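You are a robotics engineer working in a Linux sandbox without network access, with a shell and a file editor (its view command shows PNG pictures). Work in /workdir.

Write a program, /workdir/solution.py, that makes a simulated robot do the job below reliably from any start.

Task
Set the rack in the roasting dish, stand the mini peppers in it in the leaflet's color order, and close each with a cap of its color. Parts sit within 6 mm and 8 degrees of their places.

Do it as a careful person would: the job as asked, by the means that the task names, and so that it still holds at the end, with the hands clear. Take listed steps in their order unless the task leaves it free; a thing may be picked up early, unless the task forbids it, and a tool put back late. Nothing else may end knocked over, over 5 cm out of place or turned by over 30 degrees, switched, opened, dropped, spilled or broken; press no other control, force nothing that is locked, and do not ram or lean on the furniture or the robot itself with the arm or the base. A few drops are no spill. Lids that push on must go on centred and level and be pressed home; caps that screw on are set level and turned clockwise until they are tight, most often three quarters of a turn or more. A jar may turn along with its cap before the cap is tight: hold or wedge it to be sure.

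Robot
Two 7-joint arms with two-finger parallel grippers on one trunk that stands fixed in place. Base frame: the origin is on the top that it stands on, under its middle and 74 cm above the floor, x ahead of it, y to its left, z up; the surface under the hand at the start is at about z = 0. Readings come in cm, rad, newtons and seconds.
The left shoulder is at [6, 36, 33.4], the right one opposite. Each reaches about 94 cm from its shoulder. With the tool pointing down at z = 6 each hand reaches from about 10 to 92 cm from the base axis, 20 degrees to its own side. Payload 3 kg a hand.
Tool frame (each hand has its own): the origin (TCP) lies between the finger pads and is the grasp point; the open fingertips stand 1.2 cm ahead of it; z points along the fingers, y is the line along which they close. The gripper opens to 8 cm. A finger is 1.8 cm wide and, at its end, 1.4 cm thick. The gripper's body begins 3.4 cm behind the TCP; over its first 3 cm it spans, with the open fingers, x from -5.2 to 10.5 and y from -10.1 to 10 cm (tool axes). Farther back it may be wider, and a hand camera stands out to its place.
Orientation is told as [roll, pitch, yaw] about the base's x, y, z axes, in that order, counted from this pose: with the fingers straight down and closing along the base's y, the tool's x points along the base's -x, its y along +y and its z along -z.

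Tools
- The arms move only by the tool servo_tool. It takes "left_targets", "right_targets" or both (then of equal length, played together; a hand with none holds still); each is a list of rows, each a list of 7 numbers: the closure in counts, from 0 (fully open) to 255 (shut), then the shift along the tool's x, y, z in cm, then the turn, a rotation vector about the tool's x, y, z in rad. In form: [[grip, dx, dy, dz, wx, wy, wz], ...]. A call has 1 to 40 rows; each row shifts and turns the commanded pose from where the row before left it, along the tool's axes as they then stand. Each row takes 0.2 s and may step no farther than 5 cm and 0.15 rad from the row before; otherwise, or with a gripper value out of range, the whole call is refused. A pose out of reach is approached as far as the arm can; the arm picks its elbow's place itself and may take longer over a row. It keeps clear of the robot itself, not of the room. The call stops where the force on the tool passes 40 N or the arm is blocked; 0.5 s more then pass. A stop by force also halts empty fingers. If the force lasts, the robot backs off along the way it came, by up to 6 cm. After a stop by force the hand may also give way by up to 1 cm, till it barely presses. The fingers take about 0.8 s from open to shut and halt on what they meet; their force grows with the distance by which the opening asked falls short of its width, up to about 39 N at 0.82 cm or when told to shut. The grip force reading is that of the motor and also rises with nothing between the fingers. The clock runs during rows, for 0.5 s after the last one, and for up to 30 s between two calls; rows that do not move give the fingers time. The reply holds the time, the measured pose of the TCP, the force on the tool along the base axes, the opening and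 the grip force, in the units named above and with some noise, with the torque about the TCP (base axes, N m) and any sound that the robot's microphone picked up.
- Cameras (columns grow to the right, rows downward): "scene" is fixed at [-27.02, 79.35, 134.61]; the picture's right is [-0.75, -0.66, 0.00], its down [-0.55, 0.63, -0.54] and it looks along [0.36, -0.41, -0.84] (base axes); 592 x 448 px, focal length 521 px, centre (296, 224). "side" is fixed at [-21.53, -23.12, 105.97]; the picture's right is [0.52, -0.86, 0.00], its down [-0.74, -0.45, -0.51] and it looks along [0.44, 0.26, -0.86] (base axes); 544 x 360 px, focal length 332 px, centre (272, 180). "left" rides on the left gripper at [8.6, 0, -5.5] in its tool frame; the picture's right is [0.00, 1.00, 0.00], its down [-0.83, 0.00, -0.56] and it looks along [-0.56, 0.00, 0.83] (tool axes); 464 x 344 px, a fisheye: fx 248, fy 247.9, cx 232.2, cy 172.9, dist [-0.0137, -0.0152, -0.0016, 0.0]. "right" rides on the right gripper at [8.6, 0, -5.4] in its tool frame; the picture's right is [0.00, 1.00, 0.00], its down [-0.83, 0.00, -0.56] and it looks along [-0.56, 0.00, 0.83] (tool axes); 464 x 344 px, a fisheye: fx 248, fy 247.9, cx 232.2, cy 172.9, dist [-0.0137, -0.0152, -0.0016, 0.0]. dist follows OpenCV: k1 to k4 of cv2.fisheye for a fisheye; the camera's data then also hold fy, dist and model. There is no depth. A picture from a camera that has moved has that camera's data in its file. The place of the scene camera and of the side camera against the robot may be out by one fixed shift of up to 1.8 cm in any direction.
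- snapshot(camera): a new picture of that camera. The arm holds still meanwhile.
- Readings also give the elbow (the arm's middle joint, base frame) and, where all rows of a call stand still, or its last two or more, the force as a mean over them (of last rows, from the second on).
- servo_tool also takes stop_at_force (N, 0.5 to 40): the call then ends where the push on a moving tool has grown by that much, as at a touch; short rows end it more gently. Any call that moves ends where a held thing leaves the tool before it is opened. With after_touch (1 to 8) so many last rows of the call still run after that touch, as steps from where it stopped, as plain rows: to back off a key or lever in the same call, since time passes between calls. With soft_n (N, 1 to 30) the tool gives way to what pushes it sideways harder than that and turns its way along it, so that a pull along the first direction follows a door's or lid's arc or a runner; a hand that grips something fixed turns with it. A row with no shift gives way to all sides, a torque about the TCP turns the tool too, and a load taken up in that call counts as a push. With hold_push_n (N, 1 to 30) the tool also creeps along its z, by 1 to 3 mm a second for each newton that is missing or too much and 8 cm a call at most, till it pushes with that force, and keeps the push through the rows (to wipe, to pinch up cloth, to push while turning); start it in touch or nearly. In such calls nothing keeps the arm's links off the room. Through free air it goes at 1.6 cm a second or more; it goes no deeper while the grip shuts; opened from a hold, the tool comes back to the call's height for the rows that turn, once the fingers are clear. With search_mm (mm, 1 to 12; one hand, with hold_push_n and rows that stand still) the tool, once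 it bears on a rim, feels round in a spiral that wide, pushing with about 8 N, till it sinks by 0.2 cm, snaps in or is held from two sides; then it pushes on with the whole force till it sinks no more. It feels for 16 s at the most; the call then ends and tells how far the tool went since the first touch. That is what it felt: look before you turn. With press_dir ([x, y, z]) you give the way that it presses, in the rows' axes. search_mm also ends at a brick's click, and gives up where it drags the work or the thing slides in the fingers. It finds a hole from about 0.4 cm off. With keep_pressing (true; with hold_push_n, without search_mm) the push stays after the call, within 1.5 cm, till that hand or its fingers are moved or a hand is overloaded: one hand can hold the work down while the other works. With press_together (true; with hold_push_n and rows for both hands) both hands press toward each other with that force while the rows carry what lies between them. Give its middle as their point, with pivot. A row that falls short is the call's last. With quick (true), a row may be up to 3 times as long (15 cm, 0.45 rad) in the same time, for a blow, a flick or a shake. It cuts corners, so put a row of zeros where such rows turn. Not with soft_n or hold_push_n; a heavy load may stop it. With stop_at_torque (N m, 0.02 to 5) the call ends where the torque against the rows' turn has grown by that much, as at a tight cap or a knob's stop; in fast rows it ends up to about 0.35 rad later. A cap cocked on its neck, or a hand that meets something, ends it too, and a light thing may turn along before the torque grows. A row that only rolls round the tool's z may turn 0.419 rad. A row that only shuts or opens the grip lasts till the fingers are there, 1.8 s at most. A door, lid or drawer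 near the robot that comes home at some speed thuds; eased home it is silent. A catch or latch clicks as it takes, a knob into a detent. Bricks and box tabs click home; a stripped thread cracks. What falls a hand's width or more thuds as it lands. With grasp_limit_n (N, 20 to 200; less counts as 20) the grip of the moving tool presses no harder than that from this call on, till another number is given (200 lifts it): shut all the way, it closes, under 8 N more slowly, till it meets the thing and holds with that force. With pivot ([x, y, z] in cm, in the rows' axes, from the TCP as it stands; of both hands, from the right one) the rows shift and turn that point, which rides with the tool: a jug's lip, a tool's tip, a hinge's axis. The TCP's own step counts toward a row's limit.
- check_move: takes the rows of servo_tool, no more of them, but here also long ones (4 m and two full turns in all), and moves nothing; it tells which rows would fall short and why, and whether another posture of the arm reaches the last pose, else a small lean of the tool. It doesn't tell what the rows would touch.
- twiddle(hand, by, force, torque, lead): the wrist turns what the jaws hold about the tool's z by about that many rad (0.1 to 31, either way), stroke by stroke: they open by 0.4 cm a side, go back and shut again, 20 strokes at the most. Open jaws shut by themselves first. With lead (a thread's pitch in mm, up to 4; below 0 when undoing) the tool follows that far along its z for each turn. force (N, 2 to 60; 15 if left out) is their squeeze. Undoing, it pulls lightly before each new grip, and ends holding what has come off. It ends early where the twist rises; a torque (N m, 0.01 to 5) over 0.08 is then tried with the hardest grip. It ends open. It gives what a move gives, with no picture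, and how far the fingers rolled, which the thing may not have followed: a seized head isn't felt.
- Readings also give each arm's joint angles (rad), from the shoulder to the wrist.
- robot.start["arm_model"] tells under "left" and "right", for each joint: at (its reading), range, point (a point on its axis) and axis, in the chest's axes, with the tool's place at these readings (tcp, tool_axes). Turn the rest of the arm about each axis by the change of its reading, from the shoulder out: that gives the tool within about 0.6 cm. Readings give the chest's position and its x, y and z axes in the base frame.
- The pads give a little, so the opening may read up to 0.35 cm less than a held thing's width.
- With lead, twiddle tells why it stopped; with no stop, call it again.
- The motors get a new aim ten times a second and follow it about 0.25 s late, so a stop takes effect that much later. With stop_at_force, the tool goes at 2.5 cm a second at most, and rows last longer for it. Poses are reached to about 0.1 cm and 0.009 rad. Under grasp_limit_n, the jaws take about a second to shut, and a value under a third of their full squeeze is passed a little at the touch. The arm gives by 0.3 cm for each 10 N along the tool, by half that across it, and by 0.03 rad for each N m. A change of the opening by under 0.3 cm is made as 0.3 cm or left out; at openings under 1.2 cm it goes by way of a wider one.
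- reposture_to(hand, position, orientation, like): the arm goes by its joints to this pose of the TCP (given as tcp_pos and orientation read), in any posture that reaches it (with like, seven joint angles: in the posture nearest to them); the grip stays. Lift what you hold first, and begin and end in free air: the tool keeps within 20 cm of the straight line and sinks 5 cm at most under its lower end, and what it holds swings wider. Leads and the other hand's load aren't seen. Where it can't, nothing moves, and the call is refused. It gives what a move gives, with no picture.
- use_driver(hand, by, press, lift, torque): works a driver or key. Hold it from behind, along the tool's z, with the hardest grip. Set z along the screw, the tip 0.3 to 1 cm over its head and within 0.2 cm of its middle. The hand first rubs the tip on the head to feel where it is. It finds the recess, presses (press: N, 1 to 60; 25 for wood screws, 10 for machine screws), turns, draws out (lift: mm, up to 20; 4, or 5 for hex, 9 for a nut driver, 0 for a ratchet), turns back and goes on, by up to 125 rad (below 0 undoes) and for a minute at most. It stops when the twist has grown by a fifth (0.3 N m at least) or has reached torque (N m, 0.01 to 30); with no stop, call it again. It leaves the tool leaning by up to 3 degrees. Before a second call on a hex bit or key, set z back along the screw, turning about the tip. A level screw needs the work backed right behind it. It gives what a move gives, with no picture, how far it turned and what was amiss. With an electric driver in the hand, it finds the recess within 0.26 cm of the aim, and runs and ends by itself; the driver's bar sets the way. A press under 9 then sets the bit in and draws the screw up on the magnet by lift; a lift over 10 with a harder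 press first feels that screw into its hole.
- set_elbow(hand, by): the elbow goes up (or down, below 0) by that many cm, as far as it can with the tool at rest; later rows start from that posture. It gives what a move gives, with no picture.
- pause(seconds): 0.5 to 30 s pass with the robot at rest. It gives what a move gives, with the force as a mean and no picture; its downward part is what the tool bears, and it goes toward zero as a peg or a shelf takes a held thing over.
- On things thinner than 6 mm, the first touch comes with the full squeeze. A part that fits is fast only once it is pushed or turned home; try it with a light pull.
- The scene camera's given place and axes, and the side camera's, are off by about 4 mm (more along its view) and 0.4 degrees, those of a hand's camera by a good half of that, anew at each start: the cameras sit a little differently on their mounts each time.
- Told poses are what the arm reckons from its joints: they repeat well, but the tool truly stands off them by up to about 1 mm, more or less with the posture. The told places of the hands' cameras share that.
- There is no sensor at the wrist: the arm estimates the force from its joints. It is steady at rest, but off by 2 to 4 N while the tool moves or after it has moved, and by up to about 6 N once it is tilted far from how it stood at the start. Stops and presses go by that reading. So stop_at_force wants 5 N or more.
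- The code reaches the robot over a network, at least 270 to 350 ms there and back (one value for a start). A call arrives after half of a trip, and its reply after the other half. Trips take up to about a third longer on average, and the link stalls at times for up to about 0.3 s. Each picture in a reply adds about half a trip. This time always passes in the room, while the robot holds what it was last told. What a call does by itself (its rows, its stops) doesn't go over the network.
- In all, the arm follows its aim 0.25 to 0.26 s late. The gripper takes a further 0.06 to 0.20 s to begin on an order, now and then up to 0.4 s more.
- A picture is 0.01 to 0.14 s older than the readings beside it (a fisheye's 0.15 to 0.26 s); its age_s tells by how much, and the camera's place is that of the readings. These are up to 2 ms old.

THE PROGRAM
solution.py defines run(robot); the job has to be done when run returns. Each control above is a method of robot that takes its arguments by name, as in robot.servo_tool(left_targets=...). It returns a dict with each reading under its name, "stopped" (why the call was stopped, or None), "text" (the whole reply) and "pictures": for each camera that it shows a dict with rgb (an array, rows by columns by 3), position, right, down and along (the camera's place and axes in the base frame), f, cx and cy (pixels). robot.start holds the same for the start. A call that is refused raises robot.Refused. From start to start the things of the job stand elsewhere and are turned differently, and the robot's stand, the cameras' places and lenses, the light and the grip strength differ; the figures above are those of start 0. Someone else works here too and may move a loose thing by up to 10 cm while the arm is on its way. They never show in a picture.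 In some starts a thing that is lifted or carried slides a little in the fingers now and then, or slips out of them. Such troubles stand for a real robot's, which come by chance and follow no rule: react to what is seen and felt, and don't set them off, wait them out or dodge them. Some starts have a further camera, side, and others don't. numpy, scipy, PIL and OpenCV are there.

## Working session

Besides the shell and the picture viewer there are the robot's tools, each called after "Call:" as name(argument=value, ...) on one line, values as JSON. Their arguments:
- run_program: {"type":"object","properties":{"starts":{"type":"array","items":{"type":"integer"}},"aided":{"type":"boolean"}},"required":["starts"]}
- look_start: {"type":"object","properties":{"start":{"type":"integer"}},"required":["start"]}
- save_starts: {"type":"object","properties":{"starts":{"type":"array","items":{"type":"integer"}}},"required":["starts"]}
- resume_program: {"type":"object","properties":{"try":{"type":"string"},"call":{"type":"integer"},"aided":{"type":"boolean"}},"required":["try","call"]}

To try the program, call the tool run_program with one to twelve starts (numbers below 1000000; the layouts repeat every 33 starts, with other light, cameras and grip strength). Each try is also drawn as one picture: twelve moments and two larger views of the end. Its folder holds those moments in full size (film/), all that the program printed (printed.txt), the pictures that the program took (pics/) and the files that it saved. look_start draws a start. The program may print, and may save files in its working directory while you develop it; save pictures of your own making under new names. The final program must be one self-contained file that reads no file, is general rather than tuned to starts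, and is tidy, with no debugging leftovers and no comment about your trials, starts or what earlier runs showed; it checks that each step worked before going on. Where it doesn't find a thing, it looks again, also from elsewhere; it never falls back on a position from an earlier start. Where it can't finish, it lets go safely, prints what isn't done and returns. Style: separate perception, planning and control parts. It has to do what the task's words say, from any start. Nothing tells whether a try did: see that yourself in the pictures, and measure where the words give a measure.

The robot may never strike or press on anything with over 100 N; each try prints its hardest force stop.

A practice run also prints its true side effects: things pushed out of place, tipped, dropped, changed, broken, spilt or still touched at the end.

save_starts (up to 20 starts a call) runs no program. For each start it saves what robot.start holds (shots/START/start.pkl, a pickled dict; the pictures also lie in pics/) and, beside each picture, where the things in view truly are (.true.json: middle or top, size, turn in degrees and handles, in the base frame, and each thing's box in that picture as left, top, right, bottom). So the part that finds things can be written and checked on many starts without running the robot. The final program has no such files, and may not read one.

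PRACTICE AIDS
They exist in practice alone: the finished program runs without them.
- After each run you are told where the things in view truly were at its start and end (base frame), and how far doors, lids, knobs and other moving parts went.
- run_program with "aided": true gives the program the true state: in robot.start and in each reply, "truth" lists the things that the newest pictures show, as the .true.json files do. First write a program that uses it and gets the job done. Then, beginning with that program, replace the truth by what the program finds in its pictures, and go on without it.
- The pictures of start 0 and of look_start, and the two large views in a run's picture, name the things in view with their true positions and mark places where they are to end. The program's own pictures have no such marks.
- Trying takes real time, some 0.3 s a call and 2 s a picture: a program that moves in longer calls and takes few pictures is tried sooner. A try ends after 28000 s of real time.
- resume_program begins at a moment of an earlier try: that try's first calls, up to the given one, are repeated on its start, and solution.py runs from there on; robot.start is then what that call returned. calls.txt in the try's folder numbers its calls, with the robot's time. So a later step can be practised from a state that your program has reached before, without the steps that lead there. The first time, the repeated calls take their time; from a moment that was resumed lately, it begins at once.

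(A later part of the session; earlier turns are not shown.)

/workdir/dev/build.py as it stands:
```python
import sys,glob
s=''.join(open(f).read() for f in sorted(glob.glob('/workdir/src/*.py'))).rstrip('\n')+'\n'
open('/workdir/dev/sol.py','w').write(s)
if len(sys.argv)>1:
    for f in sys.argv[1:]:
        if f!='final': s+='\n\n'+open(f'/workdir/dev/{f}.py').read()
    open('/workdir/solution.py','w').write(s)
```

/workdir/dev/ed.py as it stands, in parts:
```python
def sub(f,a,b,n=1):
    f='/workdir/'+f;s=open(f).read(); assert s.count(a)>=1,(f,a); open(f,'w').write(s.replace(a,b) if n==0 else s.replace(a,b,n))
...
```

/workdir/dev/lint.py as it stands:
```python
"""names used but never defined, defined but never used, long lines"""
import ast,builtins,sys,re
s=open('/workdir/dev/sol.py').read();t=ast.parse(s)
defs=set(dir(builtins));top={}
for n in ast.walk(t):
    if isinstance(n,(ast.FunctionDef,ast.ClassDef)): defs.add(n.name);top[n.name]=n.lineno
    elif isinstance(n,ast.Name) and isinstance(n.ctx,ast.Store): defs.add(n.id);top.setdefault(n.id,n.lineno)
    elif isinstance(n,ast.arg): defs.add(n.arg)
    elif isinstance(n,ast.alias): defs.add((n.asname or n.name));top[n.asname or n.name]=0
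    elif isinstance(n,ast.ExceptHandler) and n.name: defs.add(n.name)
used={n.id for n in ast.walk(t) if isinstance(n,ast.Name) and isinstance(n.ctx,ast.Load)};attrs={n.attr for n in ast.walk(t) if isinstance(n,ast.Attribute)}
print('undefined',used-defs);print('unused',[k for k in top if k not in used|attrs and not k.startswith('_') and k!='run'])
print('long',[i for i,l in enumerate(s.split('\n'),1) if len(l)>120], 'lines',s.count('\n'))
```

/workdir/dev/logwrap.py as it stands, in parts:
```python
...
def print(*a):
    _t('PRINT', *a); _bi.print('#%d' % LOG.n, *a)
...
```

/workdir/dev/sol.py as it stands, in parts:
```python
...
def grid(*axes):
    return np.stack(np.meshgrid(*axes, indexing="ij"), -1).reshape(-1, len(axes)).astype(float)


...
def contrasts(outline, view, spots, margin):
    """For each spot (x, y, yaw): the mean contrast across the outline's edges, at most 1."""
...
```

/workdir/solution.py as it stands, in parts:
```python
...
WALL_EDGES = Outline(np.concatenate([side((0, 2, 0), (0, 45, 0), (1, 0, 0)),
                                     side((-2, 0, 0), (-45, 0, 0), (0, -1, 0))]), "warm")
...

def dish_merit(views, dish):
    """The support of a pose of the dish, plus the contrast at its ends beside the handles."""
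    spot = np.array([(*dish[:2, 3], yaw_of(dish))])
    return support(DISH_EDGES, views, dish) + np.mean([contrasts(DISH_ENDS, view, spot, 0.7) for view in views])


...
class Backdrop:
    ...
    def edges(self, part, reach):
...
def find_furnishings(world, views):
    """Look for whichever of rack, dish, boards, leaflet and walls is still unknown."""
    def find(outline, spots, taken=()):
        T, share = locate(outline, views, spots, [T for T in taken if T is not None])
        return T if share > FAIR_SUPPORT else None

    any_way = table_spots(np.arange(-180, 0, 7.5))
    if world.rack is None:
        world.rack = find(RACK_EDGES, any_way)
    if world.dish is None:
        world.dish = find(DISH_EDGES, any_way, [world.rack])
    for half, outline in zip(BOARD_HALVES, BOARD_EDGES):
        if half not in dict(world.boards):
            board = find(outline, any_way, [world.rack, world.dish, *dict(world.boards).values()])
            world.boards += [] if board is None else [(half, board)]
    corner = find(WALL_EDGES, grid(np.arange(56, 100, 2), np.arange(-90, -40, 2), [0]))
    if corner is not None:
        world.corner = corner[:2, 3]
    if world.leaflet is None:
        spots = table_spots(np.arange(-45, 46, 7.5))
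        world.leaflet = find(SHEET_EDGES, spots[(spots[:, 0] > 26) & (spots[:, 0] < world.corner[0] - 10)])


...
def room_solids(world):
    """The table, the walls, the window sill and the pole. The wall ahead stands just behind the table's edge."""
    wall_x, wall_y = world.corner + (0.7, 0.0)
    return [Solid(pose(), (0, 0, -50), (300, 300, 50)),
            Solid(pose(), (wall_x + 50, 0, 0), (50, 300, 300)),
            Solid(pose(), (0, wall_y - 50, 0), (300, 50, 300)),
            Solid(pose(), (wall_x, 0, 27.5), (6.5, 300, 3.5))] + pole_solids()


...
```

```bash
cd /workdir/dev; cp q.py surv.py; cat > q.py <<'EOF'
from surv import *
from multiprocessing import Pool
def corner(views):
    def score(spots,margins):
        return sum(S.contrasts(S.WALL_EDGES, view, spots, margin) for view in views for margin in margins)/len(margins)
    spots=S.grid(np.arange(56, 100, 2), np.arange(-90, -40, 2), [0])
    s=score(spots,(1.6,4.0));best=spots[np.argmax(s)]
    far=np.abs(spots[:,0]-best[0])>5; fary=np.abs(spots[:,1]-best[1])>5
    spots=best+S.grid(np.arange(-3,3.1,0.25),np.arange(-3,3.1,0.25),[0])
    f=score(spots,(0.4,0.8,1.6))
    return spots[np.argmax(f)][:2],s.max(),s[far].max(),s[fary].max(),f.max()
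def one(run):
    d=D[run];t=time.time();c,a,b,b2,f=corner(views_of(d))
    return f"{run} {np.round(d['world']['corner'],1)} {c} d={np.round(c-d['world']['corner'],1)} {a:.2f} x{b:.2f} y{b2:.2f} {f:.2f} {time.time()-t:.1f}s"
seen={}
for r in D: seen[r.split('start')[1]]=r
with Pool(4) as p:
    for l in p.map(one,list(seen.values())): print(l)
EOF
nproc; OMP_NUM_THREADS=1 python3 q.py
```

```text
2
013_start0 [ 73.2 -58.8] [ 73.   -58.75] d=[-0.2  0.1] 0.97 x0.56 y0.63 0.87 0.2s
013_start1 [ 73.5 -58.6] [ 73.  -58.5] d=[-0.5  0.1] 1.05 x0.50 y0.69 0.92 0.1s
016_start17 [ 67.9 -57.8] [ 67.5  -57.25] d=[-0.4  0.6] 0.96 x0.45 y0.55 0.84 0.1s
015_start28 [ 67.9 -53. ] [ 67.5  -52.75] d=[-0.4  0.2] 1.12 x0.38 y0.70 1.06 0.1s
015_start4 [ 72.9 -53.6] [ 72.75 -53.  ] d=[-0.2  0.6] 1.09 x0.45 y0.64 0.95 0.3s
014_start6 [ 72.6 -58.4] [ 72.25 -57.75] d=[-0.3  0.6] 1.05 x0.43 y0.71 0.94 0.2s
015_start19 [ 73.2 -68.2] [ 72.75 -67.75] d=[-0.4  0.4] 0.84 x0.54 y0.50 0.74 0.2s
016_start10 [ 72.8 -58.1] [ 73. -58.] d=[0.2 0.1] 0.99 x0.49 y0.66 0.83 0.2s
016_start2 [ 72.6 -52.8] [ 72.25 -52.5 ] d=[-0.4  0.3] 1.16 x0.46 y0.65 1.01 0.3s
022_start3 [ 73.6 -58.2] [ 73.5  -57.75] d=[-0.1  0.4] 1.03 x0.44 y0.68 0.90 0.2s
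017_start7 [ 72.6 -52.5] [ 72.5  -52.25] d=[-0.1  0.2] 1.14 x0.45 y0.64 0.99 0.2s
016_start9 [ 73.1 -58.5] [ 72.75 -58.  ] d=[-0.3  0.5] 1.05 x0.46 y0.69 0.94 0.2s
017_start11 [ 72.8 -57.2] [ 72.5  -56.75] d=[-0.3  0.4] 1.04 x0.59 y0.66 0.92 0.3s
017_start12 [ 72.7 -57.8] [ 72.75 -57.5 ] d=[0.  0.3] 1.06 x0.50 y0.65 0.92 0.2s
017_start13 [ 68.2 -52.9] [ 67.75 -52.75] d=[-0.4  0.1] 1.12 x0.41 y0.68 1.01 0.2s
017_start5 [ 67.4 -52.9] [ 67.5 -52.5] d=[0.1 0.4] 1.11 x0.44 y0.73 1.01 0.2s
017_start8 [ 72.6 -58.3] [ 72.5 -57.5] d=[-0.1  0.8] 1.07 x0.44 y0.70 0.98 0.2s
018_start14 [ 72.6 -57.5] [ 72.5  -57.25] d=[-0.1  0.2] 1.10 x0.40 y0.68 0.96 0.2s
018_start15 [ 72.9 -58.1] [ 72.75 -57.5 ] d=[-0.2  0.6] 1.08 x0.41 y0.76 0.93 0.2s
018_start16 [ 67.8 -54.1] [ 68. -53.] d=[0.2 1.1] 1.08 x0.49 y0.65 0.97 0.2s
018_start18 [ 73.3 -58.1] [ 73. -58.] d=[-0.3  0.1] 1.05 x0.50 y0.69 0.92 0.2s
018_start20 [ 67.6 -53. ] [ 67.75 -52.5 ] d=[0.2 0.5] 1.13 x0.42 y0.74 1.07 0.2s
018_start21 [ 73.1 -58.4] [ 72.75 -58.5 ] d=[-0.3 -0.1] 0.95 x0.61 y0.58 0.84 0.2s
018_start22 [ 72.9 -57.8] [ 72.5 -57.5] d=[-0.4  0.3] 1.07 x0.46 y0.70 0.96 0.2s
018_start23 [ 73.1 -58.2] [ 72.75 -57.75] d=[-0.4  0.5] 1.06 x0.43 y0.70 0.94 0.2s
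019_start24 [ 73.5 -58.5] [ 72.75 -58.25] d=[-0.8  0.3] 1.01 x0.47 y0.67 0.89 0.2s
019_start25 [ 73.3 -63.4] [ 72.75 -63.  ] d=[-0.5  0.4] 1.02 x0.49 y0.69 0.86 0.2s
019_start26 [ 68.4 -52.9] [ 68.25 -52.5 ] d=[-0.2  0.4] 1.11 x0.45 y0.66 1.01 0.2s
021_start27 [ 72.9 -57.6] [ 72.75 -57.5 ] d=[-0.1  0.1] 1.07 x0.52 y0.66 0.94 0.2s
019_start29 [ 73.1 -58.7] [ 72.75 -58.25] d=[-0.3  0.4] 1.06 x0.50 y0.73 0.94 0.2s
019_start30 [ 73.3 -58.1] [ 73.  -57.5] d=[-0.3  0.6] 1.06 x0.39 y0.69 0.96 0.2s
019_start31 [ 72.9 -57.8] [ 72.75 -57.5 ] d=[-0.2  0.3] 1.06 x0.42 y0.71 0.96 0.2s
022_start32 [ 72.3 -58.4] [ 72.5 -58. ] d=[0.2 0.4] 1.06 x0.48 y0.67 0.90 0.2s
023_start34 [ 72.7 -58.4] [ 72.25 -58.  ] d=[-0.4  0.4] 1.07 x0.60 y0.69 0.95 0.2s
023_start41 [ 73.4 -58.2] [ 72.75 -57.75] d=[-0.7  0.5] 1.05 x0.40 y0.69 0.93 0.2s
023_start47 [ 73.6 -58.2] [ 73.   -58.25] d=[-0.6 -0. ] 1.04 x0.47 y0.70 0.92 0.2s
024_start36 [ 72.9 -57.7] [ 72.75 -57.25] d=[-0.2  0.5] 1.05 x0.42 y0.70 0.92 0.2s
024_start45 [ 72.7 -57.6] [ 72.5  -57.25] d=[-0.2  0.4] 1.09 x0.49 y0.75 0.95 0.2s
024_start60 [ 73. -58.] [ 72.75 -57.75] d=[-0.2  0.3] 1.06 x0.60 y0.71 0.95 0.2s
025_start70 [ 73.6 -53.8] [ 73.   -53.25] d=[-0.6  0.5] 1.14 x0.51 y0.68 0.97 0.2s
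025_start73 [ 73.1 -53.1] [ 73. -53.] d=[-0.1  0.1] 1.10 x0.50 y0.69 0.96 0.2s
025_start76 [ 73.2 -58. ] [ 72.75 -58.  ] d=[-0.4  0. ] 1.06 x0.44 y0.72 0.93 0.2s
025_start82 [ 67.9 -53.1] [ 67.5 -53. ] d=[-0.4  0.1] 1.09 x0.52 y0.63 1.01 0.2s
026_start83 [ 68.  -57.8] [ 67.75 -57.5 ] d=[-0.3  0.3] 0.95 x0.43 y0.61 0.86 0.2s
025_start85 [ 73.5 -67.9] [ 73. -68.] d=[-0.5 -0.1] 0.83 x0.53 y0.53 0.75 0.2s
025_start86 [ 68.1 -53.8] [ 68.   -52.75] d=[-0.1  1. ] 1.13 x0.37 y0.74 1.06 0.2s
025_start93 [ 73.5 -58.2] [ 73.25 -57.5 ] d=[-0.3  0.7] 1.02 x0.42 y0.69 0.92 0.2s
025_start94 [ 67.4 -53.2] [ 67.25 -52.75] d=[-0.2  0.5] 1.15 x0.49 y0.74 1.03 0.2s
025_start97 [ 73.  -58.2] [ 73. -58.] d=[0.  0.2] 1.00 x0.42 y0.65 0.89 0.2s
026_start116 [ 67.9 -58. ] [ 67.5  -57.75] d=[-0.4  0.2] 0.96 x0.44 y0.54 0.84 0.2s
026_start149 [ 68.2 -58.2] [ 68.  -57.5] d=[-0.2  0.7] 0.93 x0.42 y0.51 0.88 0.1s
027_start35 [ 55.7 -54. ] [ 73.25 -52.75] d=[17.5  1.3] 1.09 x0.53 y0.66 0.92 0.1s
027_start39 [ 73.4 -58. ] [ 73. -58.] d=[-0.4  0. ] 1.06 x0.43 y0.69 0.94 0.1s
```

```bash
cd /workdir; cat dev/ed.py; cat > dev/x.py <<'EOF'
from ed import *
sub('25_things','''def dish_merit(views, dish):''','''def find_corner(views):
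    """Where the table's wood ends at the walls ahead and to the right."""
    def best(spots, margins):
        return spots[np.argmax(sum(contrasts(WALL_EDGES, view, spots, margin) for view in views for margin in margins))]

    rough, between = best(grid(np.arange(56, 100, 2), np.arange(-90, -40, 2), [0]), (1.6, 4.0)), np.arange(-3, 3.1, 0.25)
    return best(rough + grid(between, between, [0]), (0.4, 0.8, 1.6))[:2]


def dish_merit(views, dish):''')
sub('35_eyes','''    corner = find(WALL_EDGES, grid(np.arange(56, 100, 2), np.arange(-90, -40, 2), [0]))
    if corner is not None:
        world.corner = corner[:2, 3]
''','''    world.corner = find_corner(views)
''')
sub('45_solids','''The wall ahead stands just behind the table's edge."""
    wall_x, wall_y = world.corner + (0.7, 0.0)''','''The walls stand just behind the table's edges."""
    wall_x, wall_y = world.corner + (1.0, -0.4)''')
EOF
cd dev; python3 x.py; cd ..; python3 dev/build.py final; python3 dev/lint.py; wc solution.py
```

```text
def sub(f,a,b,n=1):
    f='/workdir/'+f;s=open(f).read(); assert s.count(a)>=1,(f,a); open(f,'w').write(s.replace(a,b) if n==0 else s.replace(a,b,n))
def between(f,a,b,new):
    """replace from the start of a up to (not including) b"""
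    f='/workdir/'+f;s=open(f).read();i=s.index(a);j=s.index(b,i) if b else len(s);open(f,'w').write(s[:i]+new+s[j:])
undefined set()
unused []
long [] lines 2502
  2502  13820 119718 solution.pyTraceback (most recent call last):
  File "/workdir/dev/x.py", line 2, in <module>
    sub('25_things','''def dish_merit(views, dish):''','''def find_corner(views):
    ~~~^^^^^^^^^^^^^^^^^^^^^^^^^^^^^^^^^^^^^^^^^^^^^^^^^^^^^^^^^^^^^^^^^^^^^^^^^^
        """Where the table's wood ends at the walls ahead and to the right."""
        ^^^^^^^^^^^^^^^^^^^^^^^^^^^^^^^^^^^^^^^^^^^^^^^^^^^^^^^^^^^^^^^^^^^^^^
    ...<6 lines>...
    
    
    def dish_merit(views, dish):''')
    ^^^^^^^^^^^^^^^^^^^^^^^^^^^^^^^^
  File "/workdir/dev/ed.py", line 2, in sub
    f='/workdir/'+f;s=open(f).read(); assert s.count(a)>=1,(f,a); open(f,'w').write(s.replace(a,b) if n==0 else s.replace(a,b,n))
                      ~~~~^^^
FileNotFoundError: [Errno 2] No such file or directory: '/workdir/25_things'
```

```bash
cd /workdir; sed -i "s/sub('\([0-9][0-9]_[a-z]*\)'/sub('src\/\1.py'/" dev/x.py; cd dev; python3 x.py; cd ..; python3 dev/build.py final; python3 dev/lint.py; wc solution.py; cat dev/build.py; cat dev/logwrap.py; grep -n "find_corner" -A8 solution.py | head -30
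```

```text
undefined set()
unused []
long [621] lines 2509
  2509  13858 120049 solution.py
import sys,glob
s=''.join(open(f).read() for f in sorted(glob.glob('/workdir/src/*.py'))).rstrip('\n')+'\n'
open('/workdir/dev/sol.py','w').write(s)
if len(sys.argv)>1:
    for f in sys.argv[1:]:
        if f!='final': s+='\n\n'+open(f'/workdir/dev/{f}.py').read()
    open('/workdir/solution.py','w').write(s)
import pickle as _pk, time as _tm, traceback as _tb, builtins as _bi
_run = run
_OUT = []
def _t(*a):
    _OUT.append('#%d t%.0f c%.0f ' % (LOG.n, LOG.state['t'], _tm.process_time() - _T0) + ' '.join(str(x) for x in a))
def print(*a):
    _t('PRINT', *a); _bi.print('#%d' % LOG.n, *a)
def _r(x, n=1): return np.round(np.asarray(x, float), n).tolist()
def _p(p): return '%s c%s tilt%.0f s%.2f v%d' % (p, _r(p.centre, 2), np.degrees(tilt_of(p.pose)), p.score, len(p.views)) + ('' if p.proven else ' UNPROVEN')
def _stop(s): return '%s tcp%s z%s cost%.1f' % (s.hand, _r(s.tool[:3, 3]), _r(s.tool[:3, 2], 2), s.cost)
class _Logged:
    def __init__(s, r):
        s._r = r; s.start = r.start; s.Refused = r.Refused; s.log = []; s.state = r.start; s.n = 0; s.worlds = {}; s.qs = {}; s.likes = {}
    def __getattr__(s, name):
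        def call(**kw):
            s.n += 1
            if 'like' in kw: s.likes[s.n] = kw['like']
            try: rep = getattr(s._r, name)(**kw)
            except s.Refused as e:
                _t('REFUSED', name, kw.get('hand'), _r(kw.get('position', 0)), _r(kw.get('like', 0), 2), e); raise
            if 'left_tcp_pos' in rep: s.state = rep; s.qs[s.n] = {h: rep[h + '_joint angles'] for h in HANDS}
            h = kw.get('hand') or kw.get('camera') or ('left' if 'left_targets' in kw else 'right')
            if name != 'snapshot':
                _t('  ', name[:5], h, _r(rep[h + '_tcp_pos'], 2), 'gap', rep[h + '_finger_gap'], 'F', _r(rep[h + '_ft_force']),
                   {k: v for k, v in kw.items() if k not in ('left_targets', 'right_targets', 'hand', 'position', 'orientation', 'like')} or '',
                   'dq%s' % _r(np.array(rep[h + '_joint angles']) - kw['like'], 1) if 'like' in kw and np.abs(np.array(rep[h + '_joint angles']) - kw['like']).max() > 0.15 else '',
                   'STOP ' + rep['stopped'][:150] if rep.get('stopped') else '')
            extra = [l for l in rep['text'].split('\n') if not l.startswith(('left', 'right', 'chest', 't:', 'head', 'taken', 'stopped', 'stops so far', 'hardest press'))]
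            if extra: _t('TEXT', extra)
            if name == 'snapshot':
                rep['state'] = {k: v for k, v in s.state.items() if k not in ('pictures', 'truth', 'text', 'arm_model')}
                s.log.append(('#%d' % s.n, kw['camera'], rep))
            return rep
        return call
def _wrap(cls, name, before=None, after=None):
    f = getattr(cls, name)
    def g(self, *a, **k):
        m = before and before(self, *a, **k)
        if m is not None: _t(name, m)
        out = f(self, *a, **k)
        if after:
            m = after(self, out, *a, **k)
            if m is not None: _t(name, '->', m)
        return out
    setattr(cls, name, g)
def _dump(job):
    w = job.world
    return dict(corner=w.corner, leaflet=w.leaflet, order=w.order, dish=w.dish, rack=w.rack, boards=list(w.boards), mounts=dict(job.mounts),
                parts=[(p.shape.name, p.colour, p.pose, p.score, len(p.views)) for p in w.parts],
                load=job.load and (job.load.part.shape.name, job.load.part.colour, job.carried().pose, job.load.part.score))
def _after_look(job, view, *a, **k):
    LOG.worlds[len(LOG.log) - 1] = _dump(job); w = job.world
    m = 'pic%d %dP %dC dish%s' % (len(LOG.log) - 1, sum(p.shape is PEPPER for p in w.parts), sum(p.shape is CAP for p in w.parts), _r([*w.dish[:2, 3], np.degrees(yaw_of(w.dish))], 2))
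    if w.rack is not None: m += ' rack%s' % _r([*w.rack[:3, 3], np.degrees(yaw_of(w.rack))], 2)
    if job.load: m += ' LOAD ' + _p(job.carried()) + ' intool%s' % _r(job.load.in_tool[:3, 3], 2)
    return m
_wrap(Job, 'take_in', after=_after_look)
_wrap(Job, 'clear_up', before=lambda j: str(j.world.doubts) + _after_look(j, None) if j.world.doubts else None)
_wrap(Job, 'survey', after=lambda j, o: '\n   '.join([str(j.world.order)] + [_p(p) for p in j.world.parts]))
_wrap(Job, 'take', before=lambda j, t, *a: _p(t.part) + ' | ' + _stop(t.pick) + ' | ' + _stop(t.place))
_wrap(Job, 'release', before=lambda j, *a: _p(j.carried()))
_wrap(Job, 'plan_place', after=lambda j, o, *a: _stop(o) if o else 'None')
_wrap(Job, 'search', before=lambda j, *a: '')
_wrap(Planner, 'next_move', after=lambda j, o, *a: o and '%s hole %s cost %.1f' % (o.transfer.part, o.hole, o.transfer.cost))
_wrap(Job, 'stand_back', before=lambda j: '\n   '.join([''] + [_p(p) for p in j.world.parts]))
def run(robot):
    global LOG, _T0
    LOG = _Logged(robot); _T0 = _tm.process_time()
    try: _run(LOG)
    except Exception: print(_tb.format_exc()[-1200:])
    finally:
        _pk.dump(dict(start=robot.start, log=LOG.log, worlds=LOG.worlds, qs=LOG.qs, likes=LOG.likes), open('log.pkl', 'wb')); open('trace.txt', 'w').write('\n'.join(_OUT) + '\n')
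        _bi.print('cpu %.0f' % (_tm.process_time() - _T0), 'pics', len(LOG.log), 't', LOG.state['t'])
616:def find_corner(views):
617-    """Where the table's wood ends at the walls ahead and to the right."""
618-    def best(spots, margins):
619-        return spots[np.argmax(sum(contrasts(WALL_EDGES, view, spots, margin) for view in views for margin in margins))]
620-
621-    rough, between = best(grid(np.arange(56, 100, 2), np.arange(-90, -40, 2), [0]), (1.6, 4.0)), np.arange(-3, 3.1, 0.25)
622-    return best(rough + grid(between, between, [0]), (0.4, 0.8, 1.6))[:2]
623-
624-
--
1075:    world.corner = find_corner(views)
1076-    if world.leaflet is None:
1077-        spots = table_spots(np.arange(-45, 46, 7.5))
1078-        world.leaflet = find(SHEET_EDGES, spots[(spots[:, 0] > 26) & (spots[:, 0] < world.corner[0] - 10)])
1079-
1080-
1081-def sighting(outline, view, T, enough):
1082-    """The pose as a new picture sharpens it, and whether the picture confirms it (None: can't tell)."""
1083-    distance = np.linalg.norm(T[:3, 3] - view.eye)
```

```bash
cd /workdir; cat > dev/x.py <<'EOF'
from ed import *
sub('src/25_things.py','''    rough, between = best(grid(np.arange(56, 100, 2), np.arange(-90, -40, 2), [0]), (1.6, 4.0)), np.arange(-3, 3.1, 0.25)
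''','''    rough = best(grid(np.arange(56, 100, 2), np.arange(-90, -40, 2), [0]), (1.6, 4.0))
    between = np.arange(-3, 3.1, 0.25)
''')
EOF
cd dev; python3 x.py; cd ..; python3 dev/build.py logwrap; python3 dev/lint.py; cat dev/judge.py; cat dev/hits.sh; df -h /workdir | tail -1; du -sh runs
```

```text
undefined set()
unused []
long [] lines 2510
"""errors at the end of aided runs, from the truth in the last pictures"""
import sys;sys.path.insert(0,'/workdir/dev')
from ov import *
np.set_printoptions(precision=2,suppress=True,linewidth=200)
def judge(run):
    D=getlog(run);T=None
    for t,h,r in D['log'][::-1][:4]:
        if r.get('truth') and (T is None or len(r['truth'])>len(T)): T=r['truth']
    if not T: return print(run,'no truth')
    d=worldat(D,len(D['log']));g=lambda n:[t for t in T if n in t['name']]
    def P(t,ref):
        y=np.radians(t['yaw']);e=(S.yaw_of(ref)-y+np.pi/2)%np.pi-np.pi/2
        return S.flat_pose(*t['centre'][:2],y+np.clip(e,-0.0087,0.0087))
    dish,rack=P(g('dish')[0],d['dish']),P(g('rack')[0],d['rack'])
    def miss(F,ts): return np.array([np.linalg.norm(S.to_local(F,t['centre'])[:2]-S.HOLES,axis=1).min() for t in ts])
    pe,ca=g('mini'),g('cap');rel=np.array([min(np.linalg.norm(np.subtract(c['centre'],p['centre'])[:2]) for p in pe) for c in ca])
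    f=lambda a:'%.2f/%.2f'%(np.median(a),a.max()) if len(a) else '-'
    print(run,'rack',S.to_local(dish,rack[:3,3])[:2],'%.1f'%np.degrees(S.yaw_of(np.linalg.inv(dish)@rack)),'| n',len(pe),len(ca),'pepper/rack',f(miss(rack,pe)),'/dish',f(miss(dish,pe)),'| cap/pepper',f(rel[rel<3]),'/rack',f(miss(rack,ca)),'/dish',f(miss(dish,ca)),
      'z',sorted({t['centre'][2] for t in pe+ca}),'tilt',max(t['tilt'] for t in pe+ca),'dish err',S.to_local(dish,d['dish'][:3,3])[:2])
if __name__=='__main__':
    for r in sys.argv[1:]: judge(r.replace('runs/',''))
#!/bin/bash
# contacts, sounds and unusual stops of runs
for r in "$@"; do r=${r#runs/}; awk -v r=$r '/ (repos|servo) /{last=$0} /TEXT/ && !/^#[0-9]+ t[0-9]+ c[0-9]+ TEXT \[.hardest[^,]*,[^,]*\]$/{print r, last, $0} /STOP/ && !/as much as was asked/{print r, $0}' /workdir/runs/$r/trace.txt | sed -E "s/ t[0-9]+ c[0-9]+ +/ /g; s/, /,/g; s/gap [0-9.]+ F \[[^]]*\]//; s/,'hardest.*//; s/; the commanded.*//; s/\(the readings.*//; s/ +/ /g" | cut -c1-170 | head -${N:-6}; done
/dev/vda        252G  7.3G   74G   9% /
5.0G	runs
```

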